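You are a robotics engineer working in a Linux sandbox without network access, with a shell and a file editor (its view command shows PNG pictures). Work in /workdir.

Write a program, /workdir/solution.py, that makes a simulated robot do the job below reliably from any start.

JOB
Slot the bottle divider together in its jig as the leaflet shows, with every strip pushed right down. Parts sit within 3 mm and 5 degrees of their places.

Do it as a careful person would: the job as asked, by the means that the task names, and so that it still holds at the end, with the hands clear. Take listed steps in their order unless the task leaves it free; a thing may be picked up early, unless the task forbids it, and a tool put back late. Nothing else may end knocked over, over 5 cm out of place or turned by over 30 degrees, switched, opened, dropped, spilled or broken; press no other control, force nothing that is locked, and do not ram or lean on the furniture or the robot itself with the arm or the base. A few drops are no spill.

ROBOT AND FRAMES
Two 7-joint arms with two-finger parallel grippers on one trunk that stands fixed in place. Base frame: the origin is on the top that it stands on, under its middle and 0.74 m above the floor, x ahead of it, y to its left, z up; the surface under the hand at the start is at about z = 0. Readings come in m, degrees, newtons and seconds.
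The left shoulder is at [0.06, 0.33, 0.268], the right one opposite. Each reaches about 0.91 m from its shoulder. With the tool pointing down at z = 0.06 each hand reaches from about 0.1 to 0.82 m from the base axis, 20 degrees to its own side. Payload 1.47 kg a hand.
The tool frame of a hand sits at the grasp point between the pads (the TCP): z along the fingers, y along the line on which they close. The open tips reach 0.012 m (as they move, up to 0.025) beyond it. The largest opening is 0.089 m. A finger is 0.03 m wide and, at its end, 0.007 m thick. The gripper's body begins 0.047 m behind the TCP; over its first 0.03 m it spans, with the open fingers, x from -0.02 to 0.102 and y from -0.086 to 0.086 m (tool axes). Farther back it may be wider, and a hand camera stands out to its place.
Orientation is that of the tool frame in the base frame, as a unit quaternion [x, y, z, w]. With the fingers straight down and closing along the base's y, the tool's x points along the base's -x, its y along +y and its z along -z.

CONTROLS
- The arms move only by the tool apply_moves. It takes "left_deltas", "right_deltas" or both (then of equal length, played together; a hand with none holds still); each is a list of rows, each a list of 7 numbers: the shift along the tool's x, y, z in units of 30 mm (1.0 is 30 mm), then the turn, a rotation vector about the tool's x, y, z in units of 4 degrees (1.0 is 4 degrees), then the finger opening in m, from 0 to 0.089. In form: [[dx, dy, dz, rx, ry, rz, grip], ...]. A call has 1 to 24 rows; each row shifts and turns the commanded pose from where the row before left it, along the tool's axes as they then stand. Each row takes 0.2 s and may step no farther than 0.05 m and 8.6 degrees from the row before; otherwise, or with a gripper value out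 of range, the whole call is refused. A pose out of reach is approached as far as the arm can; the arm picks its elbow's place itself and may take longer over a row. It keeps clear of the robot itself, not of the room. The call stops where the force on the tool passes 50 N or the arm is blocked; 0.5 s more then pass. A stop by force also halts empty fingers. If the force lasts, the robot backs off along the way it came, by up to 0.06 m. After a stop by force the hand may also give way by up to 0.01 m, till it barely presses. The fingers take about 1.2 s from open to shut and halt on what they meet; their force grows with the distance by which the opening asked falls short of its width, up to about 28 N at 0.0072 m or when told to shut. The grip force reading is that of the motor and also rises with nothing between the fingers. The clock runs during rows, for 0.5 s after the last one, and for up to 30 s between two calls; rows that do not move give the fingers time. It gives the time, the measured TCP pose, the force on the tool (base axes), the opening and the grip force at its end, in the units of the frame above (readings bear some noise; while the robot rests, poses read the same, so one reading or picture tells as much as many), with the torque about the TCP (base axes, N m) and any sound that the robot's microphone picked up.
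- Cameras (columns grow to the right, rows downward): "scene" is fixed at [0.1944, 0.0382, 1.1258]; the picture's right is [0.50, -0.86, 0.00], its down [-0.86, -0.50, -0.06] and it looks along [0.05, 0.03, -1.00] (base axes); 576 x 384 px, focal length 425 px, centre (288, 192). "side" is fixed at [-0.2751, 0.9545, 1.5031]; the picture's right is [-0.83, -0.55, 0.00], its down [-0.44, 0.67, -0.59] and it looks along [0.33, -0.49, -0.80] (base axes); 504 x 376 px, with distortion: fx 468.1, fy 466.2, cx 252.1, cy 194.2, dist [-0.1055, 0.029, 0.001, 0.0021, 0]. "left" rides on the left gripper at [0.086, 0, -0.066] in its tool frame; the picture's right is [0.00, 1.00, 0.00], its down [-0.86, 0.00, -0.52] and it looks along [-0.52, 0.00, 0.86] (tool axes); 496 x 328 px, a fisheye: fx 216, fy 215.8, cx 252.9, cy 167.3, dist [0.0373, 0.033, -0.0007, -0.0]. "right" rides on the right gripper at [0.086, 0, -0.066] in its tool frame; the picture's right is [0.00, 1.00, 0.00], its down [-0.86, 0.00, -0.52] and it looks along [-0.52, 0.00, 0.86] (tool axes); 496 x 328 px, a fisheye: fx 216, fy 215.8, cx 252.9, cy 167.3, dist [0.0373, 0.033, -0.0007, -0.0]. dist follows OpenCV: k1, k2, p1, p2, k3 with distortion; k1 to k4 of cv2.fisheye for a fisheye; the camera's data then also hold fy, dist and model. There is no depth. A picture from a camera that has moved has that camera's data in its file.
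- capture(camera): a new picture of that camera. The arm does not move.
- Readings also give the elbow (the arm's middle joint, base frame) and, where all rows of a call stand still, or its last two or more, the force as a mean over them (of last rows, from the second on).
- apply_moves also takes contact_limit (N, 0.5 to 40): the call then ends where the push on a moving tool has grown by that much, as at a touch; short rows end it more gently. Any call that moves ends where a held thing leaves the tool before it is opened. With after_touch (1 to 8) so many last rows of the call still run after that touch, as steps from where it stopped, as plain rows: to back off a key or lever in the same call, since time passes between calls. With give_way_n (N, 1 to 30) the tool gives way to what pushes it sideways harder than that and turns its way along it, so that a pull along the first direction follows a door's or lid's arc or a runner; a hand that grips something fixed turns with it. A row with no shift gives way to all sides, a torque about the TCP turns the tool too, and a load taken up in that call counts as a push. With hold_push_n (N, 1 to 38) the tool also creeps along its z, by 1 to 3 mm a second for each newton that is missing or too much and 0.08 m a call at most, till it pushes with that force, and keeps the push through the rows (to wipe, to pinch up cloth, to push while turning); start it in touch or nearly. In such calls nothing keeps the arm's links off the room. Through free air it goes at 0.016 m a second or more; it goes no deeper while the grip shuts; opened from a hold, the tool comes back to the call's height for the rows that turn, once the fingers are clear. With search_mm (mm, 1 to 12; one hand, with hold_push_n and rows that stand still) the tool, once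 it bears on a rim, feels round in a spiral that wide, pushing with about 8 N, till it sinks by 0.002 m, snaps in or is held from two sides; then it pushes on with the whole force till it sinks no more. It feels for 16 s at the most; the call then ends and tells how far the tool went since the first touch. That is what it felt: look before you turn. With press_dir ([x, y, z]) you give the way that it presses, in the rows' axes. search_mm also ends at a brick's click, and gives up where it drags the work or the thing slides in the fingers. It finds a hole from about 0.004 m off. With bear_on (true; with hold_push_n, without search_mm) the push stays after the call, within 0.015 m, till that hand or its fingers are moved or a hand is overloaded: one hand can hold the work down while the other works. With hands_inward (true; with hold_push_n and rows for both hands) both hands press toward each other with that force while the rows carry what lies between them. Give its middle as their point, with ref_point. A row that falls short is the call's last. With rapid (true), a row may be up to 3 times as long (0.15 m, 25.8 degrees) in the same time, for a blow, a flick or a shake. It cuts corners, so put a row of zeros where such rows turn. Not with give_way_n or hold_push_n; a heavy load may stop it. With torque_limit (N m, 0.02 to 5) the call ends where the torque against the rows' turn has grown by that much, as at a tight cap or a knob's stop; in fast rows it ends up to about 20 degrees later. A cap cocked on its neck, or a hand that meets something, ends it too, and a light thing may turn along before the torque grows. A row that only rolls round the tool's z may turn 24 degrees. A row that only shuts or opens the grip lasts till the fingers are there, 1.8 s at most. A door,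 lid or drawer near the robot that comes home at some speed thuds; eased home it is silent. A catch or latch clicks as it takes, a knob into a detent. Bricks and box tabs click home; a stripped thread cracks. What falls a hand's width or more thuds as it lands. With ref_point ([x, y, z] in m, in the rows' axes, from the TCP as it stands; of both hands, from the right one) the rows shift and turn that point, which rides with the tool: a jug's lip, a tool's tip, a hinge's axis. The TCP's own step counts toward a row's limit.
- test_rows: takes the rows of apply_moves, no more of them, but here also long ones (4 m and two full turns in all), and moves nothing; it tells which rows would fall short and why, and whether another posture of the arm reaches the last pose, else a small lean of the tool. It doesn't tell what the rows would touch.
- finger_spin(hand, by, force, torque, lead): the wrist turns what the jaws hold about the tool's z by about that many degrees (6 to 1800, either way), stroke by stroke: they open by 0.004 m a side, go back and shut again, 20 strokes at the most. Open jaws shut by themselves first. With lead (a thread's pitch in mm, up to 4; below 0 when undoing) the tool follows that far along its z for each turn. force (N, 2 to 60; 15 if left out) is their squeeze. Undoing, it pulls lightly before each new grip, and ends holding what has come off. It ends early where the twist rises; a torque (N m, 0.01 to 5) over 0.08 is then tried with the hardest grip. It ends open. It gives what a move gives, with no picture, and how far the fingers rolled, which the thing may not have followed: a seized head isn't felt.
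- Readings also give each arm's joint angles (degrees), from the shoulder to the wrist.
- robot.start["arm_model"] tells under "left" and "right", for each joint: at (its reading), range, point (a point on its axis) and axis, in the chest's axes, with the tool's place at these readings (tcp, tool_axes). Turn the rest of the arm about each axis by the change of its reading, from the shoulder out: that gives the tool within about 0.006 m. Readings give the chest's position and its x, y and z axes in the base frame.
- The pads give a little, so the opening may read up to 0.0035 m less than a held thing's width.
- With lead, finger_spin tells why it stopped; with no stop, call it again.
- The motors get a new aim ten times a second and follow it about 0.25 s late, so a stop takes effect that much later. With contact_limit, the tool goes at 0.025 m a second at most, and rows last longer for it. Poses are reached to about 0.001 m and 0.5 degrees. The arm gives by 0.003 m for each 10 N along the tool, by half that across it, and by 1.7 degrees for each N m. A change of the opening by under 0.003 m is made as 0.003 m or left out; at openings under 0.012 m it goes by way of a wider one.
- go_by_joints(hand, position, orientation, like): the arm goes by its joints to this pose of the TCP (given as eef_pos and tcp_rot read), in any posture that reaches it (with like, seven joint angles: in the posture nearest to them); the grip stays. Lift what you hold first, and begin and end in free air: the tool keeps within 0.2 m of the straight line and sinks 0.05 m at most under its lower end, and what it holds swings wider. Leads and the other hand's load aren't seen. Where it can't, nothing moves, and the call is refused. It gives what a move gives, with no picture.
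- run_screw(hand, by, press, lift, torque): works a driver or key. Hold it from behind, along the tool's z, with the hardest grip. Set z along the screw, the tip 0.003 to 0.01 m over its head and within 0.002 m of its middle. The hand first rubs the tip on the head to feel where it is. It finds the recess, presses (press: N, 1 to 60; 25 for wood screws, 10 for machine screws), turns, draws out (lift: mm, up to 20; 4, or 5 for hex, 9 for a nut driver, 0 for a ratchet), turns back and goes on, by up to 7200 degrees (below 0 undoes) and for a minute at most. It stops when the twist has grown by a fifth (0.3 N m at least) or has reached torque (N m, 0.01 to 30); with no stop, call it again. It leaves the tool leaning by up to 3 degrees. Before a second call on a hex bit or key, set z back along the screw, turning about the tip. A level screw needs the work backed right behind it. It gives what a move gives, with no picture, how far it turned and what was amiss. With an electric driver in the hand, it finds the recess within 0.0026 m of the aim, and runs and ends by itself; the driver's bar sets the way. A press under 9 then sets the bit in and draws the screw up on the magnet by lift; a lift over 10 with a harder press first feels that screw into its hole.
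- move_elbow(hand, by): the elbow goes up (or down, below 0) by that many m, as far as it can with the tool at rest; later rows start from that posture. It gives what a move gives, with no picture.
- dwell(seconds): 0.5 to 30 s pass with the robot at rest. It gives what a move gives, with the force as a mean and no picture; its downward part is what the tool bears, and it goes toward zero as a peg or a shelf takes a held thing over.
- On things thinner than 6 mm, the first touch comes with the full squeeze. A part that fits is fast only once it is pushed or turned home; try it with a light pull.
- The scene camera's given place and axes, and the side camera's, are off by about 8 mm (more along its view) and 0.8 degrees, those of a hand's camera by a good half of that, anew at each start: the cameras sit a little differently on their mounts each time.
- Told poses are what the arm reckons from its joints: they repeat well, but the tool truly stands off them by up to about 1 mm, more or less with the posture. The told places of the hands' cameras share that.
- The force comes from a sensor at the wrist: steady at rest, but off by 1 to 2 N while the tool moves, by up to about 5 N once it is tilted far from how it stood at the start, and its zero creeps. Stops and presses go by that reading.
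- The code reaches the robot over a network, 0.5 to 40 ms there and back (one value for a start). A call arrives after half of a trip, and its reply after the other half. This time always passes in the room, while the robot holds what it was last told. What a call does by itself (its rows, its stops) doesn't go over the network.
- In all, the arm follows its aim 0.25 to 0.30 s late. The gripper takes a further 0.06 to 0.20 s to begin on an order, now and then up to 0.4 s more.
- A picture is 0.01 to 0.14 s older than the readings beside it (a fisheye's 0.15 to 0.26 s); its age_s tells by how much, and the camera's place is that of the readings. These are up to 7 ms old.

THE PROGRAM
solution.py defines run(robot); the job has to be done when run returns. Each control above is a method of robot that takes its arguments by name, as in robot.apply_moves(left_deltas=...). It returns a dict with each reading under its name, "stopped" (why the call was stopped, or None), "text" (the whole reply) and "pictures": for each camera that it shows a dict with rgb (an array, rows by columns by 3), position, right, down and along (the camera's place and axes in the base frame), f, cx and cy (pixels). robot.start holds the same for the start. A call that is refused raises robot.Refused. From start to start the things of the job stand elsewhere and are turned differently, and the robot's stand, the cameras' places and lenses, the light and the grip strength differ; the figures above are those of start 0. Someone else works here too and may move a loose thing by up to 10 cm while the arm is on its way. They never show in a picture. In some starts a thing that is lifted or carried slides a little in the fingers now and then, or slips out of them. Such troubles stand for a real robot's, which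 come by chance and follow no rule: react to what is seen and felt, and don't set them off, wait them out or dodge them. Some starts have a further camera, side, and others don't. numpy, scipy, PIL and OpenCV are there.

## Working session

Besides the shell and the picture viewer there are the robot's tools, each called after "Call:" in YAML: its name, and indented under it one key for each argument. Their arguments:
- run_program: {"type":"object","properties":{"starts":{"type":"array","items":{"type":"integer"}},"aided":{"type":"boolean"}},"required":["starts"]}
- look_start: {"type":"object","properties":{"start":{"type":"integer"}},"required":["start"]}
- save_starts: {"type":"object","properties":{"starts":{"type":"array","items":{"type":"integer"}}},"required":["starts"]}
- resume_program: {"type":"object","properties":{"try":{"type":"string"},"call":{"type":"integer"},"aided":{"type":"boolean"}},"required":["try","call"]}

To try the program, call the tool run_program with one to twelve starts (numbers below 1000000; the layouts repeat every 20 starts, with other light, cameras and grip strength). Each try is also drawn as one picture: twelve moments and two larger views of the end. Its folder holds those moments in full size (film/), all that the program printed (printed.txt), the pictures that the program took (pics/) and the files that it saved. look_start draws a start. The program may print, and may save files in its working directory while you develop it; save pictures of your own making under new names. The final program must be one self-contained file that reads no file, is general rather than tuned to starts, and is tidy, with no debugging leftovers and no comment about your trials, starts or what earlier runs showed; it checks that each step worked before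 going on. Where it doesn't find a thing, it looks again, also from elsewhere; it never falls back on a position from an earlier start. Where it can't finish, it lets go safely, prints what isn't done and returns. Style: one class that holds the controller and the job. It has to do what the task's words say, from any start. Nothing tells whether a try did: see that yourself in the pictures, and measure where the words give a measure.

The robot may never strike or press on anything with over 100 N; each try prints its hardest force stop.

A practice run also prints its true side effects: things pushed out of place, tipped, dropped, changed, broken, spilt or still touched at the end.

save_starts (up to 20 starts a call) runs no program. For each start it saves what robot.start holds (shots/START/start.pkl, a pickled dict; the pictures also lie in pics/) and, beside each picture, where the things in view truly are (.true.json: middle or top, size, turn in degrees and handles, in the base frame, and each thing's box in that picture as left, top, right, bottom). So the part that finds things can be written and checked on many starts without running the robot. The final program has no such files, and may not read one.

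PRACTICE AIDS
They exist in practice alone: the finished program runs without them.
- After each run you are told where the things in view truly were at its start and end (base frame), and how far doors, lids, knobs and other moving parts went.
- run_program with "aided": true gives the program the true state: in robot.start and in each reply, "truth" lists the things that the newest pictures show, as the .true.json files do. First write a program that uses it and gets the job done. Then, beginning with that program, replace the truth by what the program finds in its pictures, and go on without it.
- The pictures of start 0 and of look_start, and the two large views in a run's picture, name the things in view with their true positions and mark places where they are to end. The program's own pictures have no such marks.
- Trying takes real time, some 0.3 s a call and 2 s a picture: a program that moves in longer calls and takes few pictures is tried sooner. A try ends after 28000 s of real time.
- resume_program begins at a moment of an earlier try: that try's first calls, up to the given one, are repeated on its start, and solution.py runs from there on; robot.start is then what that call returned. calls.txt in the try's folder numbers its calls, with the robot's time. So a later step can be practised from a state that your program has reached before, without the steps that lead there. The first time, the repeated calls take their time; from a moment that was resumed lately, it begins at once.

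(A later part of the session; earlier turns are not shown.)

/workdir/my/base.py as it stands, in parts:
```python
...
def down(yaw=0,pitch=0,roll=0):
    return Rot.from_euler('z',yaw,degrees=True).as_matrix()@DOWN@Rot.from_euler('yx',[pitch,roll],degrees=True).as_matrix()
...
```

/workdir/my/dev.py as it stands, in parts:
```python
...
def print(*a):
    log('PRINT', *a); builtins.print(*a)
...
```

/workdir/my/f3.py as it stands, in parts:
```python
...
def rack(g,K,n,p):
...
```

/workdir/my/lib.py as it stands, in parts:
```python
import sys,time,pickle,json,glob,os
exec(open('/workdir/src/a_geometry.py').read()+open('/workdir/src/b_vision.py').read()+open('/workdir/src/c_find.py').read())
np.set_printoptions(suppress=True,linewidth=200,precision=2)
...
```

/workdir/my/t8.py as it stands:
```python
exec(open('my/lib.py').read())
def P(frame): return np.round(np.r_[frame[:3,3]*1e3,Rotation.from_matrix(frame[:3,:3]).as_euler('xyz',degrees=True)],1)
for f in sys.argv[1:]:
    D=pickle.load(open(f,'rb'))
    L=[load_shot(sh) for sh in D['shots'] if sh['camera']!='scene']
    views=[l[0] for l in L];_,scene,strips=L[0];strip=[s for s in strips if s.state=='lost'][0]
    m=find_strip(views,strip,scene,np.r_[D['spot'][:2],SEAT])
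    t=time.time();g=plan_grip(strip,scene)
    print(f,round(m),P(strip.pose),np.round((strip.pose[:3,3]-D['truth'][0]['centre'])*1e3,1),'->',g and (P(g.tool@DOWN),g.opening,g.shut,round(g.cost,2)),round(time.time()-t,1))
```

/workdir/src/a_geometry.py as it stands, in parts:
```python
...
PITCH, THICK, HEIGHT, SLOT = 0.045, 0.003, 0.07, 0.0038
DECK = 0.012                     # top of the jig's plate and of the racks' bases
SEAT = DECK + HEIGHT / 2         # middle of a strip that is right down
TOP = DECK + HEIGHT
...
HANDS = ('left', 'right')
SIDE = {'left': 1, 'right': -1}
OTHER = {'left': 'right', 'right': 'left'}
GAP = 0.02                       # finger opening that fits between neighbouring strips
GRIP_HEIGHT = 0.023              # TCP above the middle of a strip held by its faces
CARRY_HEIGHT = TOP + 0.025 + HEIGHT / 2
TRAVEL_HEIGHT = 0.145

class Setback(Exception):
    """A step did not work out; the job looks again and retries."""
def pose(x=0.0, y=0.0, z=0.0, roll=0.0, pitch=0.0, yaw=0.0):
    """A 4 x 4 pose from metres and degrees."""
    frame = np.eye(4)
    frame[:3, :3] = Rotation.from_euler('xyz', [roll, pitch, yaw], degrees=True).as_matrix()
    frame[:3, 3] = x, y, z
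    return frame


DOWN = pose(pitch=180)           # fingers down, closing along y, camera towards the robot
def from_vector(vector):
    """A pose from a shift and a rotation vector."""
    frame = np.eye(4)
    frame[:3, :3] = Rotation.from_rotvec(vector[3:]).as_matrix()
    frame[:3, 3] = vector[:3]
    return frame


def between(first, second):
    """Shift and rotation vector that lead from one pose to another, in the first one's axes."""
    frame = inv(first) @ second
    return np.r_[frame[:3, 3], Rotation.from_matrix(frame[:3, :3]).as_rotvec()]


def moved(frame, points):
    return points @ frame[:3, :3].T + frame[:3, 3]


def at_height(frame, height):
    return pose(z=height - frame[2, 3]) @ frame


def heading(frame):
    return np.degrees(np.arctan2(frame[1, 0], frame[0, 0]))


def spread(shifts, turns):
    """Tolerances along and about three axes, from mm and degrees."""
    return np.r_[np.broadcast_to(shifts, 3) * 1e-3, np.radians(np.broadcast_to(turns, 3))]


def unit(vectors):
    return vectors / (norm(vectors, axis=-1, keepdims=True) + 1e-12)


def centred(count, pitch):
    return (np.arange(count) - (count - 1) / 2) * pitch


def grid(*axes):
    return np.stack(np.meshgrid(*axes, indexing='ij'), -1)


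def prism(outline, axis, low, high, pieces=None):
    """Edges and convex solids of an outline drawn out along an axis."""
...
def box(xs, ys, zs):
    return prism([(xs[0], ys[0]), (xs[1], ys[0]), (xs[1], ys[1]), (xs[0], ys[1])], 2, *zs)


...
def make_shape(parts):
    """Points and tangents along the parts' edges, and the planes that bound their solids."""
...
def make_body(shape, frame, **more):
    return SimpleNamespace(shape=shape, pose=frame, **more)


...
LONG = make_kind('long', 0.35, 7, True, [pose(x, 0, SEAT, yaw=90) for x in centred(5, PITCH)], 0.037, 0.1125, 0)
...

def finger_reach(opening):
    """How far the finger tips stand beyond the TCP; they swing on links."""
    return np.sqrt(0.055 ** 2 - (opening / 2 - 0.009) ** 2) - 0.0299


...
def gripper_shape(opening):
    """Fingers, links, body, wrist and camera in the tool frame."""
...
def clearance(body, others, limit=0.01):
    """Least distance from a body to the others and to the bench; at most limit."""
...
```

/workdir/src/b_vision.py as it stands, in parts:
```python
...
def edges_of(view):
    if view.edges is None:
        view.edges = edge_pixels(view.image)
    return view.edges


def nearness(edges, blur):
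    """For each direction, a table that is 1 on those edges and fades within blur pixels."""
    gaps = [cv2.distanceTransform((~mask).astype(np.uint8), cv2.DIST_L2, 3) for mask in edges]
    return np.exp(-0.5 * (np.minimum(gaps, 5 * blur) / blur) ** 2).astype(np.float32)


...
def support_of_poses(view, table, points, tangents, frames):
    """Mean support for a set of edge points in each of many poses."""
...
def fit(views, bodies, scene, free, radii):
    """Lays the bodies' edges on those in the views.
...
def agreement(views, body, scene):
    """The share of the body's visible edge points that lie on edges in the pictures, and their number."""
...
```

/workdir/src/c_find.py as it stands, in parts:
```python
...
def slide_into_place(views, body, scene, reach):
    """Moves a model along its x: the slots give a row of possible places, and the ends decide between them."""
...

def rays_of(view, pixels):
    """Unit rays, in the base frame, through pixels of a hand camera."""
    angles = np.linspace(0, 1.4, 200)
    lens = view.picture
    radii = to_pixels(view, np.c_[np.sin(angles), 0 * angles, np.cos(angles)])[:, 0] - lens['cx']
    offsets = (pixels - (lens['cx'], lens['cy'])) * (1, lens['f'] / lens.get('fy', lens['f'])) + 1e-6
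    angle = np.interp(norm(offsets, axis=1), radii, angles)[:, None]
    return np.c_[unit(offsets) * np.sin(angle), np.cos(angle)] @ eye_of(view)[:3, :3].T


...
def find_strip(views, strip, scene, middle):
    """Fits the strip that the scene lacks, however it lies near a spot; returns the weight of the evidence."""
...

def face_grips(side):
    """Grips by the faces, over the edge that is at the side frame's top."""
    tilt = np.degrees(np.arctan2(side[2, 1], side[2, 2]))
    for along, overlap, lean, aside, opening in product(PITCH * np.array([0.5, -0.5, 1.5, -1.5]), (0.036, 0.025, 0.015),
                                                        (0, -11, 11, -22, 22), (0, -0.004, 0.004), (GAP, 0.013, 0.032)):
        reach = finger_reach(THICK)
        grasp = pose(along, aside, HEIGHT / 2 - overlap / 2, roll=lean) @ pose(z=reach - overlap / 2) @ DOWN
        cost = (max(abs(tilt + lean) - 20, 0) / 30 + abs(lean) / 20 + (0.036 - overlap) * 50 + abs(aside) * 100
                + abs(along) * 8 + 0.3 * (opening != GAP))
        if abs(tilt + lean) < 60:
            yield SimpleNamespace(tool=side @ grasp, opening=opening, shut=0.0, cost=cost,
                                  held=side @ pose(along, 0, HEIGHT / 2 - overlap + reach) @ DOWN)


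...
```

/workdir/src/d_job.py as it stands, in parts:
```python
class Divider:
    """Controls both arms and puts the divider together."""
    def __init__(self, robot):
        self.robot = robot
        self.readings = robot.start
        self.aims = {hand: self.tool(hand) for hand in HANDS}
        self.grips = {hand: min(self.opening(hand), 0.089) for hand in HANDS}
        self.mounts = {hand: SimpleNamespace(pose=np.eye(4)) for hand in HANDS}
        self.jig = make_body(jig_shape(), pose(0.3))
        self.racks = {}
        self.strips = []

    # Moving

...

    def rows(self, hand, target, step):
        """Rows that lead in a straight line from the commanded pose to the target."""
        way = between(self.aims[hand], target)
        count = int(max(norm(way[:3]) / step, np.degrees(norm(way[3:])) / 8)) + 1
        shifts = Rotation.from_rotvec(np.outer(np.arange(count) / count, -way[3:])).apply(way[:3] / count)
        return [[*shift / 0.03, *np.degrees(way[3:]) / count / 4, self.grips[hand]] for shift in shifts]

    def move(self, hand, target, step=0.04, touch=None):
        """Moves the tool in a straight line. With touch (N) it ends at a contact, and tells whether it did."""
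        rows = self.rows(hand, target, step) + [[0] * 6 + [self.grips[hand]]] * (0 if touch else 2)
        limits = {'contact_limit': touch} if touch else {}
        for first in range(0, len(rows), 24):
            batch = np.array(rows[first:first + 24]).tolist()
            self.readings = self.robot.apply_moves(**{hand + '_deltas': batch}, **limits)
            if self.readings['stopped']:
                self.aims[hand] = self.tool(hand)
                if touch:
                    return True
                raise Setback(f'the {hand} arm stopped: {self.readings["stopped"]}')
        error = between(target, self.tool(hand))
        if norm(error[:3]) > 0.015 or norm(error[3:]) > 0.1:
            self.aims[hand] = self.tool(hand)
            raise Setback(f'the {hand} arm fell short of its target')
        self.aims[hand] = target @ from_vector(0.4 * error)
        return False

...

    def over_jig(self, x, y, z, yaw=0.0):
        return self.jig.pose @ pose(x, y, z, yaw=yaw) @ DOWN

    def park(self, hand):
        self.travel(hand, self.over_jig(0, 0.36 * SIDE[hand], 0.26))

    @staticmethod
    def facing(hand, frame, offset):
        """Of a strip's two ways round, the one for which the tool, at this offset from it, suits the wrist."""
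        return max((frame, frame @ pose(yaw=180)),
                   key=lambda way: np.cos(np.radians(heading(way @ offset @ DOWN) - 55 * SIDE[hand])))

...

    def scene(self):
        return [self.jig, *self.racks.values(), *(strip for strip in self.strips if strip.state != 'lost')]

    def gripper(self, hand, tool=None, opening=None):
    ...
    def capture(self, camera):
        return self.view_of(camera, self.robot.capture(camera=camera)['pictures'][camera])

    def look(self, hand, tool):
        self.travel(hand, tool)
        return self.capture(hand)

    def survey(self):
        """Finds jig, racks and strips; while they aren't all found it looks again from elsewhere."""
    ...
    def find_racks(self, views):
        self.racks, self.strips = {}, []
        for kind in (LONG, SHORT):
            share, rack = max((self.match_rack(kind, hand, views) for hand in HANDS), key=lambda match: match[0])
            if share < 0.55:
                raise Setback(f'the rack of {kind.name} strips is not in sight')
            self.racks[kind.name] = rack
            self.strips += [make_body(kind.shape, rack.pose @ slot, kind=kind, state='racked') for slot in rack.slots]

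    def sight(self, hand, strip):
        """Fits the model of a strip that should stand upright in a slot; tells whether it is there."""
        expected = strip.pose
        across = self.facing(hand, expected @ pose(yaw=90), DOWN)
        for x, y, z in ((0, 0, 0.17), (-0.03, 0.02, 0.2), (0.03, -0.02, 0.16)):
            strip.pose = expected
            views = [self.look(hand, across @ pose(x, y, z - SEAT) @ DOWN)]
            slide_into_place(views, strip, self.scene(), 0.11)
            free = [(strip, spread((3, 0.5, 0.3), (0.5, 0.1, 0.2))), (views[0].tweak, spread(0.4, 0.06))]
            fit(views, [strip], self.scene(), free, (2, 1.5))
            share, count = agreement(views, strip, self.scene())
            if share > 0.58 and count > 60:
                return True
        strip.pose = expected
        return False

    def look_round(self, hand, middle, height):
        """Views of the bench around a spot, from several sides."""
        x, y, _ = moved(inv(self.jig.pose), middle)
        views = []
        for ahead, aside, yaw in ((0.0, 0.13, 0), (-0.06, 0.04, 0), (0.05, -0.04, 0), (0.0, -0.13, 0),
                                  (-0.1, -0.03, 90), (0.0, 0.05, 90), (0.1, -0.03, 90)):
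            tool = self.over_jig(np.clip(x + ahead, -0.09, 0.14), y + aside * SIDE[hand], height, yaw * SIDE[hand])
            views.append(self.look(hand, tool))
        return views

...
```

```bash
cd /workdir && python3 - <<'EOF'
p='/workdir/src/c_find.py'
s=open(p).read()
a=s.index("def face_grips(")
s=s[:a]+'''def tilt_of(frame):
    """Degrees by which a frame is rolled about its x from upright."""
    return np.degrees(np.arctan2(frame[2, 1], frame[2, 2]))


def face_grips(side, cost):
    """Grips by the faces, over the edge at the top of the side frame; held is the tool once the strip is in line."""
    reach, tilt = finger_reach(THICK), tilt_of(side)
    for along, overlap, lean, aside, opening in product(CELLS, (0.036, 0.027, 0.02, 0.014), centred(7, 11),
                                                        (0, -0.004, 0.004), (GAP, 0.013, 0.03)):
        if abs(tilt + lean) < min(60, abs(tilt) + 12):
            yield SimpleNamespace(
                tool=side @ pose(along, aside, (HEIGHT - overlap) / 2, roll=lean) @ pose(z=reach - overlap / 2) @ DOWN,
                held=side @ pose(along, 0, HEIGHT / 2 - overlap + reach) @ DOWN, opening=opening, width=THICK,
                cost=cost + max(abs(tilt + lean) - 20, 0) / 30 + abs(lean) / 25 + 50 * (0.036 - overlap)
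                + 100 * abs(aside) + 8 * abs(along) + 0.3 * (opening != GAP))


def edge_grips(side, cost):
    """Grips across the whole width, over the face at the top of the side frame."""
    tilt = tilt_of(side)
    for along, depth, lean, margin in product(centred(13, 0.0075), (0.008, 0.001), centred(5, 10), (0.011, 0.007)):
        width, drop = HEIGHT * np.cos(np.radians(lean)), HEIGHT / 2 * abs(np.sin(np.radians(lean)))
        tool = side @ pose(along, roll=lean) @ pose(z=finger_reach(width + margin) + THICK / 2 - drop - depth) @ DOWN
        if abs(tilt + lean) < min(45, abs(tilt) + 12):
            yield SimpleNamespace(tool=tool, held=tool, opening=width + margin, width=width,
                                  cost=cost + abs(tilt + lean) / 60 + abs(lean) / 15 + 20 * abs(along)
                                  + 0.5 * (depth < 0.005) + 0.3 * (margin < 0.01))


def room_for(grip, strip, obstacles):
    """The least room, up to 3 mm, that the gripper has on its way in and as it shuts."""
    checks = [(grip.opening, back, obstacles + [strip]) for back in (0, 0.025, 0.05)]
    if grip.width == THICK:
        checks += [(opening, 0, obstacles) for opening in (grip.opening / 2, THICK)]
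    room = 0.003
    for opening, back, bodies in checks:
        gripper = make_body(gripper_shape(round(opening, 3)), grip.tool @ pose(z=-back))
        room = clearance(gripper, bodies, room)
        if room < 0.001:
            break
    return room


def plan_grip(strip, obstacles, luck=0.0):
    """The best grip for which there is room, or None; luck varies the choice after a failure."""
    grips = [*face_grips(strip.pose, 0), *face_grips(strip.pose @ pose(roll=180), 3),
             *edge_grips(strip.pose @ pose(roll=90), 2.5), *edge_grips(strip.pose @ pose(roll=-90), 2.5)]
    for grip, chance in zip(grips, np.random.random(len(grips))):
        grip.cost += luck * chance
    best = None
    for grip in sorted(grips, key=lambda grip: grip.cost):
        if best and grip.cost > best.cost:
            break
        room = room_for(grip, strip, obstacles)
        grip.cost += 700 * (0.003 - room)
        if room >= 0.001 and (not best or grip.cost < best.cost):
            best = grip
    return best
'''
open(p,'w').write(s)
p='/workdir/src/a_geometry.py'
s=open(p).read()
s=s.replace('''CARRY_HEIGHT = TOP + 0.025 + HEIGHT / 2
''','''CELLS = PITCH * np.array([0.5, -0.5, 1.5, -1.5])     # spots along a strip where fingers fit between crossing strips
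CARRY_HEIGHT = TOP + 0.025       # lowest point of a carried strip
''')
open(p,'w').write(s)

p='/workdir/src/d_job.py'
s=open(p).read()
a=s.index("    def move(self, hand"); b=s.index("    def over_jig")
s=s[:a]+'''    def move(self, hand, target, step=0.04, touch=None, rest=0):
        """Moves the tool in a straight line. With touch (N) it ends at a contact, and tells whether it did."""
        if norm(between(self.aims[hand], target)[3:]) > 2.5:
            self.move(hand, pose(*self.aims[hand][:3, 3], yaw=80 * SIDE[hand]) @ DOWN)
        start, way = self.aims[hand], between(self.aims[hand], target)
        rows = self.rows(hand, way, step) + [[0] * 6 + [self.grips[hand]]] * rest
        limits = {'contact_limit': touch} if touch else {}
        for first in range(0, len(rows), 24):
            batch = np.array(rows[first:first + 24], float).tolist()
            self.readings = self.robot.apply_moves(**{hand + '_deltas': batch}, **limits)
            if self.readings['stopped'] and touch:
                share = between(start, self.tool(hand))[:3] @ way[:3] / (way[:3] @ way[:3])
                self.aims[hand] = start @ from_vector(share * way)
                return True
            if self.readings['stopped']:
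                self.aims[hand] = self.tool(hand)
                raise Setback(self.readings['stopped'].split(';')[0])
        error = between(target, self.tool(hand))
        if norm(error[:3]) > 0.015 or norm(error[3:]) > 0.1:
            self.aims[hand] = self.tool(hand)
            raise Setback(f'the {hand} arm fell short of its target')
        self.aims[hand] = target @ from_vector(error * (0.4 if rest else 0))
        return False

    def approach(self, hand, target):
        """Comes down on the target in stages, each of which takes out the error that the last one left."""
        for height in (0.012, 0.006, 0):
            self.move(hand, pose(z=height) @ target)
            self.aims[hand] = self.tool(hand)

    def set_grip(self, hand, opening):
        self.grips[hand] = float(opening)
        self.readings = self.robot.apply_moves(**{hand + '_deltas': [[0] * 6 + [self.grips[hand]]] * 3})

    def travel(self, hand, target, rest=0):
        """Goes to the target over the top of the work."""
        if self.aims[hand][2, 3] < TRAVEL_HEIGHT - 0.005:
            self.move(hand, at_height(self.aims[hand], TRAVEL_HEIGHT))
        self.move(hand, target, rest=rest)

'''+s[b:]
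s=s.replace('''    def rows(self, hand, target, step):
        """Rows that lead in a straight line from the commanded pose to the target."""
        way = between(self.aims[hand], target)
''','''    def rows(self, hand, way, step):
        """Rows that shift the tool in a straight line while they turn it."""
''')
s=s.replace('''        self.travel(hand, self.over_jig(0, 0.36 * SIDE[hand], 0.26))
''','''        spot = self.over_jig(0, 0.36 * SIDE[hand], 0.26)
        if norm(between(self.aims[hand], spot)) > 0.01:
            self.travel(hand, spot)
''')
s=s.replace('''        self.travel(hand, tool)
        return self.capture(hand)''','''        self.travel(hand, tool, rest=2)
        return self.capture(hand)''')
s=s.replace('''    def scene(self):
        return [self.jig, *self.racks.values(), *(strip for strip in self.strips if strip.state != 'lost')]
''','''    def scene(self, without=None):
        return [self.jig, *self.racks.values(),
                *(strip for strip in self.strips if strip.state != 'lost' and strip is not without)]
''')
s=s.replace("kind=kind, state='racked') for slot","kind=kind, state='racked', place=None)\n                            for slot")
a=s.index("    def look_round(")
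s=s[:a]+'''    def look_round(self, hand, frame):
        """Views, from both sides and from above, of a strip that lies about so."""
        self.park(OTHER[hand])
        flat = self.facing(hand, pose(*frame[:2, 3], yaw=heading(frame)), DOWN)
        across = self.facing(hand, flat @ pose(yaw=90), DOWN)
        tools = [flat @ pose(-0.04, y, 0.23) for y in (0.15, 0.06, -0.06, -0.15)]
        tools += [across @ pose(x, y, 0.22) for x, y in ((-0.03, 0.05), (0.07, -0.05))]
        return [self.look(hand, self.within_bounds(hand, tool) @ DOWN) for tool in tools]

    def within_bounds(self, hand, frame):
        """The frame, shifted to where the hand is in reach and clear of trunk, leaflet and the other hand."""
        x, y, z = moved(inv(self.jig.pose), frame[:3, 3])
        spot = moved(self.jig.pose, np.array([min(x, 0.14), SIDE[hand] * np.clip(SIDE[hand] * y, -0.17, 0.52), z]))
        return pose(*(np.maximum(spot, (0.2, -1, 0)) - frame[:3, 3])) @ frame

    def hand_for(self, strip, frame):
        """The hand beside the strip's rack, unless the frame lies well over on the other side."""
        hand = self.racks[strip.kind.name].hand
        return hand if SIDE[hand] * moved(inv(self.jig.pose), frame[:3, 3])[1] > -0.1 else OTHER[hand]

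    def search(self, strip):
        """Looks for a strip where it was last, then all over the bench."""
        scene = self.scene(without=strip)
        elsewhere = [self.jig.pose @ pose(x, y) for y in (0, 0.22, -0.22, 0.44, -0.44) for x in (-0.05, 0.1)]
        for frame in [strip.pose] + sorted(elsewhere, key=lambda spot: norm(spot[:3, 3] - strip.pose[:3, 3])):
            views = self.look_round(self.hand_for(strip, frame), frame)
            if find_strip(views, strip, scene, frame[:3, 3]) < 15:
                continue
            if norm((strip.pose - frame)[:2, 3]) > 0.03 or abs(strip.pose[:3, 0] @ frame[:3, 0]) < 0.95:
                views += self.look_round(self.hand_for(strip, strip.pose), strip.pose)
                find_strip(views, strip, scene, strip.pose[:3, 3])
            if agreement(views, strip, scene + [strip])[0] > 0.7:
                return
        raise Setback(f'a {strip.kind.name} strip is nowhere to be seen')

    def inspect(self, hand, strip, hold):
        """Shows the held strip to the other hand's camera; returns its pose in the hand as seen."""
        watcher, shown = OTHER[hand], self.jig.pose @ pose(0.02, 0, 0.19)
        self.carry(hand, self.facing(hand, shown, inv(hold)) @ inv(hold))
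        for x, y, z in ((-0.04, 0.2, 0.07), (-0.01, 0.22, 0.1)):
            views = [self.look(watcher, shown @ pose(x, y * SIDE[watcher], z, roll=-35 * SIDE[watcher]) @ DOWN)]
            self.check_hold(hand)
            scene, expected = [strip, self.gripper(hand)], self.tool(hand) @ hold
            strip.pose = expected
            fit_in_plane(views, strip, scene)
            if agreement(views, strip, scene)[0] > 0.7:
                hold = inv(self.tool(hand)) @ strip.pose
                break
        self.park(watcher)
        return in_line(hold)

    # Handling strips

    def check_hold(self, hand):
        if self.opening(hand) < self.grips[hand] + 0.0015:
            raise Setback('the strip is not in the fingers')

    def carry(self, hand, target, step=0.04, touch=None):
        touched = self.move(hand, target, step, touch)
        self.check_hold(hand)
        return touched

    def obstacles(self, strip):
        """All that the gripper must keep clear of, with the room that the trunk and the leaflet take up."""
        return self.scene(without=strip) + [make_body(TRUNK, np.eye(4)), make_body(LEAFLET, self.jig.pose)]

    def reach_in(self, hand, tool, opening, beyond=0.0):
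        """Brings the fingers along their own line to the tool pose, or as far beyond it as nothing is met."""
        start = tool @ pose(z=-0.055)
        self.grips[hand] = float(opening)
        self.travel(hand, at_height(start, max(start[2, 3], TRAVEL_HEIGHT + 0.03 * (tool[2, 2] > -0.98))), rest=1)
        if abs(self.opening(hand) - opening) > 0.003:
            self.set_grip(hand, opening)
        self.move(hand, start, 0.02, rest=2)
        touched = self.move(hand, tool @ pose(z=beyond), 0.004, touch=6)
        if between(tool, self.tool(hand))[2] < -0.003:
            raise Setback('the fingers met something on their way in')
        return touched

    def take(self, hand, strip, luck):
        """Grips the strip as it lies and lifts it clear; returns its pose in the hand."""
        strip.pose = self.facing(hand, strip.pose, DOWN)
        if strip.state == 'racked':
            tool = strip.pose @ pose(strip.kind.grip_at, 0, GRIP_HEIGHT) @ DOWN
            grip = SimpleNamespace(tool=tool, held=tool, opening=GAP, width=THICK)
        elif not (grip := plan_grip(strip, self.obstacles(strip), luck)):
            raise Setback('there was no room to grip the strip')
        by_edges = grip.width > THICK
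        if self.reach_in(hand, grip.tool, grip.opening, 0.005 * by_edges) and by_edges:
            # The tips come forward as the fingers shut.
            self.move(hand, self.aims[hand] @ pose(z=finger_reach(grip.opening) - finger_reach(grip.width) + 0.0007))
        self.set_grip(hand, max(grip.width - 0.009, 0))
        self.check_hold(hand)
        hold = inv(self.tool(hand)) @ grip.tool @ inv(grip.held) @ strip.pose
        hold = pose(y=-hold[1, 3]) @ hold if by_edges else in_line(hold)
        self.held = SimpleNamespace(hand=hand, hold=hold)
        if strip.state != 'racked' and self.carry(hand, self.aims[hand] @ pose(z=-0.025), touch=20):
            raise Setback('the strip is caught')
        lowest = moved(self.aims[hand] @ hold, strip.shape.points)[:, 2].min()
        self.carry(hand, pose(z=CARRY_HEIGHT - lowest + 0.015 * (strip.state != 'racked')) @ self.aims[hand])
        return hold

    def hand_over(self, giver, strip, hold):
        """Passes a strip that is held by its edges or upside down to the other hand, which takes it upright."""
        taker, upside_down = OTHER[giver], hold[2, 2] > 0.7
        frame = self.jig.pose @ pose(0.02, 0, 0.25, roll=SIDE[giver] * (90 if upside_down else 45))
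        frame = max((frame, frame @ pose(yaw=180)), key=lambda way: (way @ inv(hold))[:3, 2] @ (0, -SIDE[giver], -1)
                    - 0.1 * (way @ inv(hold))[0, 0])
        self.carry(giver, pose(*(frame @ inv(hold))[:3, 3] - self.aims[giver][:3, 3]) @ self.aims[giver])
        self.carry(giver, frame @ inv(hold))
        strip.pose = self.facing(taker, self.tool(giver) @ hold, DOWN)
        taken = (inv(strip.pose) @ self.tool(giver))[0, 3]
        along = next(cell for cell in (*CELLS, 0.1, -0.1) if abs(cell - taken) > 0.064)
        tool = strip.pose @ pose(along, 0, GRIP_HEIGHT) @ DOWN
        self.grips[taker] = 0.04
        self.travel(taker, tool @ pose(z=-0.14))
        self.check_hold(giver)
        self.reach_in(taker, tool, 0.04)
        self.set_grip(taker, 0)
        self.check_hold(taker)
        hold = in_line(inv(self.tool(taker)) @ strip.pose)
        self.held = SimpleNamespace(hand=taker, hold=hold)
        self.set_grip(giver, 0.04 if upside_down else 0.089)
        self.move(giver, self.aims[giver] @ pose(z=-0.1))
        self.grips[giver] = GAP
        self.park(giver)
        self.check_hold(taker)
        return taker, hold

    def lower_into(self, hand, tool, height):
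        """Lowers the held strip from this height, letting the slots guide it; returns how high it stays."""
        self.approach(hand, pose(z=height) @ tool)
        line = tool
        for force in (6, 8, 10, 12):
            before = height
            self.carry(hand, pose(z=-0.004) @ line, 0.004, touch=force)
            height = self.tool(hand)[2, 3] - tool[2, 3]
            if height < 0.0015 or before - height < 0.0007 and force > 8:
                break
            pushed_aside = (self.tool(hand) - line)[:2, 3]
            line = pose(*(1.3 * pushed_aside)) @ line
        return height

    def insert(self, hand, strip, hold):
        """Carries the strip to its place, lowers it in and lets go. If it won't go in, its hold is measured anew."""
        for last_try in (False, True):
            tool = self.facing(hand, strip.place, inv(hold)) @ inv(hold)
            above = pose(z=CARRY_HEIGHT - DECK) @ tool
            self.carry(hand, above)
            height = self.lower_into(hand, tool, 0.05 if strip.kind is LONG else 0.082)
            if height < 0.009 or last_try:
                break
            self.carry(hand, above, 0.02)
            hold = self.held.hold = self.inspect(hand, strip, hold)
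        self.set_grip(hand, GAP)
        self.held, strip.pose = None, pose(z=max(height - 0.009, 0)) @ strip.place
        self.move(hand, pose(z=0.06) @ self.aims[hand])
        if height > 0.02:
            raise Setback('the strip did not go in')

    def press_home(self, hand, strip):
        """Pushes the strip down with shut fingers and tells by their height whether it is right down."""
        tips = pose(PITCH / 2 - strip.kind.grip_at, 0, HEIGHT / 2 + finger_reach(0), yaw=20 * SIDE[hand])
        tool = self.facing(hand, strip.place, DOWN) @ tips @ DOWN
        self.travel(hand, pose(z=0.035 + max(strip.pose[2, 3] - SEAT, 0)) @ tool)
        self.set_grip(hand, 0)
        for force in (6, 15):
            touched = self.move(hand, pose(z=-0.008) @ tool, 0.004, touch=force)
            height = self.tool(hand)[2, 3] - tool[2, 3]
            if height < 0.0015:
                break
        self.move(hand, pose(z=0.04) @ self.aims[hand])
        self.grips[hand] = GAP
        return touched and abs(height) < 0.002

    def confirm(self, hand, strip):
        """Checks by touch and by sight that the strip sits in its place."""
        pressed = self.press_home(hand, strip)
        strip.pose, strip.state = strip.place, 'seated'
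        if not (pressed and self.sight(hand, strip) and norm((strip.pose - strip.place)[:3, 3]) < 0.003):
            raise Setback('the strip is not right down in its place')

    # The job

    def free_places(self, strip):
        """The places that are left for this sort of strip, the farthest from its rack or from the robot first."""
        order = -1 if strip.kind is LONG else -SIDE[self.racks[strip.kind.name].hand]
        taken = [other.place for other in self.strips if other.state == 'seated' and other is not strip]
        places = [self.jig.pose @ place for place in strip.kind.places[::order]]
        return [place for place in places if not any(np.allclose(place, other) for other in taken)]

    def note_where(self, strip):
        """Tells a found strip that stands in a slot of its rack, or has gone into a place, from one that is loose."""
        def offsets(frame):
            ends = moved(inv(frame) @ strip.pose, grid([-0.1, 0.1], [0], [-HEIGHT / 2, HEIGHT / 2]).reshape(-1, 3))
            return abs(ends[:, 0].mean()), np.abs(ends[:, 1]).max(), np.abs(ends[:, 2] - np.tile([-1, 1], 2) * HEIGHT / 2).max()

        strip.state, rack = 'loose', self.racks[strip.kind.name]
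        for slot in rack.pose @ np.array(rack.slots):
            if np.all(np.less(offsets(slot), (0.11, 0.003, 0.003))):
                strip.state, strip.pose = 'racked', slot @ pose((inv(slot) @ strip.pose)[0, 3])
        for place in self.free_places(strip):
            if np.all(np.less(offsets(place), (0.004, 0.003, 0.003))):
                strip.state, strip.place = 'placed', place

    def make_safe(self, strip):
        """After a setback: sets down what is still held, frees the fingers and notes where the strip was last."""
        if self.held:
            hand, hold = self.held.hand, self.held.hold
            if self.opening(hand) > self.grips[hand] + 0.0015:
                self.move(hand, at_height(self.aims[hand], 0.02), touch=4)
            self.held, strip.pose = None, self.tool(hand) @ hold
        for hand in HANDS:
            if not 0.01 < self.grips[hand] < 0.05:
                self.set_grip(hand, min(self.grips[hand] + GAP, 0.089))
            if self.aims[hand][2, 3] < TRAVEL_HEIGHT:
                self.move(hand, self.aims[hand] @ pose(z=-0.05))
            self.grips[hand] = GAP
        strip.state = 'lost'

    def set_in(self, strip, luck):
        """Brings one strip from wherever it is into a place of the jig."""
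        hand = self.racks[strip.kind.name].hand
        if strip.state == 'racked':
            self.park(OTHER[hand])
            if not self.sight(hand, strip):
                strip.state = 'lost'
        if strip.state == 'lost':
            self.search(strip)
            self.note_where(strip)
            if strip.state == 'racked' and not self.sight(hand, strip):
                strip.state = 'loose'
            hand = self.hand_for(strip, strip.pose)
            self.park(OTHER[hand])
        if strip.state != 'placed':
            hold = self.take(hand, strip, luck)
            if hold[2, 2] > -0.8:
                hand, hold = self.hand_over(hand, strip, hold)
            if strip.state == 'loose':
                hold = self.held.hold = self.inspect(hand, strip, hold)
            strip.place = self.free_places(strip)[0]
            self.insert(hand, strip, hold)
        self.confirm(hand, strip)

    def work(self):
        self.survey()
        for strip in self.strips:
            for attempt in range(8):
                try:
                    self.set_in(strip, luck=min(attempt // 2, 2))
                    break
                except Setback as setback:
                    print(f'Setback with a {strip.kind.name} strip: {setback}.')
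                    self.make_safe(strip)
            else:
                raise Setback(f'a {strip.kind.name} strip could not be put in')
        for hand in HANDS:
            self.park(hand)


def run(robot):
    Divider(robot).work()
'''
s=s.replace("        self.strips = []\n","        self.strips = []\n        self.held = None\n",1)
s=s.replace("if share > 0.58 and count > 60","if share > 0.68 and count > 60")
open(p,'w').write(s)

p='/workdir/src/c_find.py'
s=open(p).read()
s=s.replace('''def rays_of(view, pixels):''','''def fit_in_plane(views, strip, scene):
    """Fits a held strip that may have slid or turned between the pads."""
    rim = np.flatnonzero(strip.shape.points[:, 1] > 0)[::2]
    points, tangents = strip.shape.points[rim] * (1, 0, 1), strip.shape.tangents[rim]
    ways = np.array([pose(0, 0, z, pitch=pitch) for z, pitch in product(centred(21, 0.002), centred(31, 0.8))])
    frames = (strip.pose @ ways[:, None] @ np.array([pose(x) for x in centred(15, 0.003)])).reshape(-1, 4, 4)
    scores = sum(support_of_poses(view, nearness(edges_of(view), 1.8), points, tangents, frames) for view in views)
    strip.pose = frames[scores.argmax()]
    free = [(strip, spread((5, 0.7, 5), (0.5, 3, 0.3)))]
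    fit(views, [strip], scene, free, (3, 2))
    slide_into_place(views, strip, scene, 0.11)
    fit(views, [strip], scene, free, (2, 1.5))


def rays_of(view, pixels):''')
s=s.replace('''def face_grips(side, cost):''','''def in_line(hold):
    """A strip's pose in the hand, put exactly into the plane between the pads."""
    along = unit(hold[:3, 0] * (1, 0, 1))
    normal = np.array([0, np.sign(hold[1, 1]), 0])
    frame = pose(hold[0, 3], 0, hold[2, 3])
    frame[:3, :3] = np.c_[along, normal, np.cross(along, normal)]
    return frame


def face_grips(side, cost):''')
open(p,'w').write(s)
p='/workdir/src/a_geometry.py'
s=open(p).read()
s=s.replace('''

def finger_reach(opening):''','''
# Room that the hands stay out of: by the robot's trunk, and behind the jig where the leaflet stands.
TRUNK = make_shape([box((0.0, 0.115), (-0.4, 0.4), (0, 0.2))])
LEAFLET = make_shape([prism([(0.155, 0), (0.275, 0.265), (0.275, 0)], 1, -0.36, 0.36)])


def finger_reach(opening):''')
open(p,'w').write(s)
EOF
export OMP_NUM_THREADS=1; sed -i 's/g.opening,g.shut/g.opening,g.width/' my/t8.py; python3 my/t8.py runs/011_start{20,23,25,30}/drop.pkl | sed 's/np.float[0-9]*//g'
```

```text
runs/011_start20/drop.pkl 90 [ 288.9 -143.2   29.7  -36.     0.1  180. ] [-1.1 -0.2 -0.3] -> (array([ 266.3, -160.5,   69.9,   -3. ,    0.1,  180. ]), 0.02, 0.003, (2.74)) 2.0
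runs/011_start23/drop.pkl 92 [ 302.7 -244.    29.7  -35.3    0.3 -179.9] [-0.3 -1.  -0.3] -> (array([ 280. , -260.9,   70. ,   -2.3,    0.3, -179.9]), 0.02, 0.003, (2.74)) 1.9
runs/011_start25/drop.pkl 88 [ 330.1 -109.8   81.7    0.     0.2    0.1] [ 0.1  0.2 -0.3] -> (array([ 352.7, -109.8,  114.2,    0. ,    0.2,    0.1]), 0.02, 0.003, (0.63)) 0.2
runs/011_start30/drop.pkl 72 [ 326.  -221.5   34.7   12.6    0.4  179.9] [-1.   0.5 -0.3] -> (array([ 303.2, -211.5,   79. ,   12.6,    0.4,  179.9]), 0.02, 0.003, (2.24)) 2.0
```

```bash
cd /workdir && ls && ls src my runs | head -100 && wc -l src/* && cat my/build.sh && cat src/a_geometry.py
```

```text
__pycache__
my
pics
runs
shots
solution.py
src
start0
my:
a.png
b.png
base.py
build.sh
c.png
cam.py
dev.py
drop1.py
e1.py
e2.py
e3.py
e4.py
e5.py
f1.py
f2.py
f3.py
fit.py
g.pkl
g1.py
g2.py
g3.pkl
lib.py
mont.py
o0.txt
o05.txt
o1.py
o2.py
sum.py
t1.py
t2.py
t3.py
t4.py
t5.py
t6.py
t7.py
t8.py

runs:
002_start0
003_start0
004_start0
005_start0
006_start1
006_start10
006_start2
006_start3
006_start4
006_start5
006_start6
006_start7
006_start8
006_start9
007_start0
008_start1
009_start1
010_start1
011_start20
011_start21
011_start22
011_start23
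011_start24
011_start25
011_start26
011_start27
011_start28
011_start29
011_start30
011_start31

src:
a_geometry.py
b_vision.py
c_find.py
d_job.py
  255 src/a_geometry.py
  223 src/b_vision.py
  285 src/c_find.py
  442 src/d_job.py
 1205 total
#!/bin/bash
# my/build.sh [extra files appended, e.g. my/dev.py]
cd /workdir && cat src/[a-z]_*.py "$@" > solution.py && python3 -m py_compile solution.py && wc -l solution.py
"""Slot the bottle divider together in its jig.

The five long strips go into the jig's combs with their slots up, then the seven
short strips go across them with their slots down. Jig, racks and strips are
found by matching their edges in the pictures, which also calibrates the hand
cameras. A strip that slips is searched for, picked up and stood in its rack again.
"""
from functools import lru_cache
from itertools import combinations, islice, product
from types import SimpleNamespace

import cv2
import numpy as np
from numpy.linalg import inv, norm
from scipy.ndimage import binary_dilation, gaussian_filter1d, maximum_filter, uniform_filter1d
from scipy.spatial import ConvexHull, cKDTree
from scipy.spatial.transform import Rotation

# Sizes of the parts, in m. A strip's frame has x along it and z towards the edge that ends up on top.
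PITCH, THICK, HEIGHT, SLOT = 0.045, 0.003, 0.07, 0.0038
DECK = 0.012                     # top of the jig's plate and of the racks' bases
SEAT = DECK + HEIGHT / 2         # middle of a strip that is right down
TOP = DECK + HEIGHT
EDGE_STEP = 0.004                # spacing of the points along a model's edges
DIRECTIONS = 12                  # edge directions told apart in a picture

HANDS = ('left', 'right')
SIDE = {'left': 1, 'right': -1}
OTHER = {'left': 'right', 'right': 'left'}
GAP = 0.02                       # finger opening that fits between neighbouring strips
GRIP_HEIGHT = 0.023              # TCP above the middle of a strip held by its faces
CELLS = PITCH * np.array([0.5, -0.5, 1.5, -1.5])     # spots along a strip where fingers fit between crossing strips
CARRY_HEIGHT = TOP + 0.025       # lowest point of a carried strip
TRAVEL_HEIGHT = 0.145


class Setback(Exception):
    """A step did not work out; the job looks again and retries."""


def pose(x=0.0, y=0.0, z=0.0, roll=0.0, pitch=0.0, yaw=0.0):
    """A 4 x 4 pose from metres and degrees."""
    frame = np.eye(4)
    frame[:3, :3] = Rotation.from_euler('xyz', [roll, pitch, yaw], degrees=True).as_matrix()
    frame[:3, 3] = x, y, z
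    return frame


DOWN = pose(pitch=180)           # fingers down, closing along y, camera towards the robot


def from_vector(vector):
    """A pose from a shift and a rotation vector."""
    frame = np.eye(4)
    frame[:3, :3] = Rotation.from_rotvec(vector[3:]).as_matrix()
    frame[:3, 3] = vector[:3]
    return frame


def between(first, second):
    """Shift and rotation vector that lead from one pose to another, in the first one's axes."""
    frame = inv(first) @ second
    return np.r_[frame[:3, 3], Rotation.from_matrix(frame[:3, :3]).as_rotvec()]


def moved(frame, points):
    return points @ frame[:3, :3].T + frame[:3, 3]


def at_height(frame, height):
    return pose(z=height - frame[2, 3]) @ frame


def heading(frame):
    return np.degrees(np.arctan2(frame[1, 0], frame[0, 0]))


def spread(shifts, turns):
    """Tolerances along and about three axes, from mm and degrees."""
    return np.r_[np.broadcast_to(shifts, 3) * 1e-3, np.radians(np.broadcast_to(turns, 3))]


def unit(vectors):
    return vectors / (norm(vectors, axis=-1, keepdims=True) + 1e-12)


def centred(count, pitch):
    return (np.arange(count) - (count - 1) / 2) * pitch


def grid(*axes):
    return np.stack(np.meshgrid(*axes, indexing='ij'), -1)


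def prism(outline, axis, low, high, pieces=None):
    """Edges and convex solids of an outline drawn out along an axis."""
    def rims(polygon):
        return [np.insert(np.array(polygon, float), axis, level, axis=1) for level in (low, high)]

    near, far = rims(outline)
    edges = [*zip(near, np.roll(near, 1, 0)), *zip(far, np.roll(far, 1, 0)), *zip(near, far)]
    return edges, [np.vstack(rims(piece)) for piece in pieces or [outline]]


def box(xs, ys, zs):
    return prism([(xs[0], ys[0]), (xs[1], ys[0]), (xs[1], ys[1]), (xs[0], ys[1])], 2, *zs)


def comb(slots, end, levels, chamfer, axis, low, high):
    """A row of chamfered slots; levels are those of its back, the slots' roots and the teeth's tips."""
    back, root, tip = levels
    shoulder = tip - np.sign(tip - root) * chamfer[1]

    def flank(slot, side):
        wall = slot + side * SLOT / 2
        return [(wall, root), (wall, shoulder), (wall + side * chamfer[0], tip)]

    rising = [[(-end, root), (-end, tip)]] + [flank(slot, 1) for slot in slots]
    falling = [flank(slot, -1)[::-1] for slot in slots] + [[(end, tip), (end, root)]]
    pieces = [up + down for up, down in zip(rising, falling)]
    outline = [(-end, back)] + sum(pieces, [])[1:-1] + [(end, back)]
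    if back != root:
        pieces.append([(-end, back), (-end, root), (end, root), (end, back)])
    return prism(outline, axis, low, high, pieces)


def make_shape(parts):
    """Points and tangents along the parts' edges, and the planes that bound their solids."""
    points, tangents, planes = [], [], []
    for edges, solids in parts:
        for start, end in edges:
            length = norm(end - start)
            count = int(length / EDGE_STEP + 0.2)
            points += [start + (end - start) * (i + 0.5) / count for i in range(count)]
            tangents += [(end - start) / length] * count
        for corners in solids:
            planes.append(np.resize(np.unique(ConvexHull(corners).equations.round(7), axis=0), (8, 4)))
    points = np.array(points)
    return SimpleNamespace(points=points, tangents=np.array(tangents), planes=np.array(planes),
                           low=points.min(0), high=points.max(0))


def make_body(shape, frame, **more):
    return SimpleNamespace(shape=shape, pose=frame, **more)


def joined(bodies):
    """One shape made of several bodies."""
    points = np.vstack([moved(body.pose, body.shape.points) for body in bodies])
    return SimpleNamespace(points=points, low=points.min(0), high=points.max(0),
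                           tangents=np.vstack([body.shape.tangents @ body.pose[:3, :3].T for body in bodies]),
                           planes=np.vstack([body.shape.planes @ inv(body.pose) for body in bodies]))


def jig_shape():
    parts = [box((-0.1395, 0.1395), (-0.1925, 0.1925), (0, DECK))]
    wall = np.array([(0.1755, DECK), (0.1755, 0.042), (0.1805, 0.049), (0.1875, 0.049), (0.1875, DECK)])
    for side in (-1, 1):
        parts.append(comb(centred(5, PITCH), 0.1075, (DECK, DECK, 0.044), (0.005, 0.007),
                          1, side * 0.1536, side * 0.1755))
        parts.append(prism(wall * (side, 1), 0, -0.1075, 0.1075))
    return make_shape(parts)


def rack_shape(slots, length, comb_at):
    half = slots[-1] + 0.0195
    parts = [box((-length / 2 - 0.005, length / 2 + 0.005), (-half, half), (0, DECK))]
    for middle in (-comb_at, comb_at):
        parts.append(comb(slots, half - 0.0017, (DECK, DECK, 0.042), (0.005, 0.007),
                          0, middle - 0.008, middle + 0.008))
    return make_shape(parts)


def strip_shape(length, slot_count, slots_up):
    levels = np.array([-HEIGHT / 2, -0.0006, HEIGHT / 2]) * (1 if slots_up else -1)
    return make_shape([comb(centred(slot_count, PITCH), length / 2, levels, (0.006, 0.01),
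                            1, -THICK / 2, THICK / 2)])


def make_kind(name, length, slot_count, slots_up, places, spacing, comb_at, grip_at):
    """One sort of strip, with its rack and its places in the jig."""
    slots = centred(len(places), spacing)
    return SimpleNamespace(name=name, length=length, shape=strip_shape(length, slot_count, slots_up), places=places,
                           slots=slots, rack_shape=rack_shape(slots, length, comb_at), grip_at=grip_at)


LONG = make_kind('long', 0.35, 7, True, [pose(x, 0, SEAT, yaw=90) for x in centred(5, PITCH)], 0.037, 0.1125, 0)
SHORT = make_kind('short', 0.26, 5, False, [pose(0, y, SEAT) for y in centred(7, PITCH)], 0.036, 0.0675, PITCH / 2)

# Room that the hands stay out of: by the robot's trunk, and behind the jig where the leaflet stands.
TRUNK = make_shape([box((0.0, 0.115), (-0.4, 0.4), (0, 0.2))])
LEAFLET = make_shape([prism([(0.155, 0), (0.275, 0.265), (0.275, 0)], 1, -0.36, 0.36)])


def finger_reach(opening):
    """How far the finger tips stand beyond the TCP; they swing on links."""
    return np.sqrt(0.055 ** 2 - (opening / 2 - 0.009) ** 2) - 0.0299


@lru_cache(maxsize=None)
def gripper_shape(opening):
    """Fingers, links, body, wrist and camera in the tool frame."""
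    inner, tip = opening / 2, finger_reach(opening)
    parts = [box((-0.037, 0.037), (-0.053, 0.053), (-0.19, -0.046)),
             box((-0.06, 0.06), (-0.06, 0.06), (-0.3, -0.15)),
             box((-0.057, -0.037), (-0.02, 0.02), (-0.12, -0.075)),
             box((0.068, 0.104), (-0.018, 0.018), (-0.1, -0.054))]
    links = np.array([(0, -0.038), (0.014, -0.038), (0.05, -0.058), (0.042, -0.085), (0, -0.085)]) + (inner, tip)
    for side in (-1, 1):
        parts.append(box((-0.016, 0.016), (side * inner, side * (inner + 0.007)), (tip - 0.038, tip)))
        parts.append(box((-0.012, 0.012), (side * inner, side * (inner + 0.0125)), (tip - 0.038, tip - 0.008)))
        parts.append(prism(links * (side, 1), 0, -0.017, 0.017))
    return make_shape(parts)


def hidden(eye, points, bodies):
    """Which points the bodies hide from the eye."""
    covered = np.zeros(len(points), bool)
    for body in bodies:
        to_body = inv(body.pose)
        origin, ends = moved(to_body, eye), moved(to_body, points)
        rays = ends - origin + 1e-12
        low, high = (body.shape.low - origin) / rays, (body.shape.high - origin) / rays
        near = np.minimum(low, high).max(1).clip(0, None) < np.maximum(low, high).min(1).clip(None, 1)
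        near = np.flatnonzero(near & ~covered)
        for planes in body.shape.planes:
            first = planes[:, :3] @ origin + planes[:, 3] + 2e-4
            if first.max() > 0 and len(near):
                last = ends[near] @ planes[:, :3].T + planes[:, 3] + 2e-4
                crossing = first / (first - last + 1e-12)
                enter = np.where(first > 0, np.where(last > 0, 2, crossing), 0).max(1)
                leave = np.where((first <= 0) & (last > 0), crossing, 1).min(1)
                covered[near[enter < leave]] = True
    return covered


def distance(points, body, limit):
    """Least distance from the points to the body's solids, below zero inside; at most limit."""
    local = moved(inv(body.pose), points)
    local = local[((local > body.shape.low - limit) & (local < body.shape.high + limit)).all(1)]
    if not len(local):
        return limit
    planes = body.shape.planes
    return min(limit, (planes[..., :3] @ local.T + planes[..., 3:]).max(1).min())


def clearance(body, others, limit=0.01):
    """Least distance from a body to the others and to the bench; at most limit."""
    points = moved(body.pose, body.shape.points)
    gaps = [limit, points[:, 2].min()]
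    for other in others:
        gaps += [distance(points, other, limit), distance(moved(other.pose, other.shape.points), body, limit)]
    return min(gaps)
```

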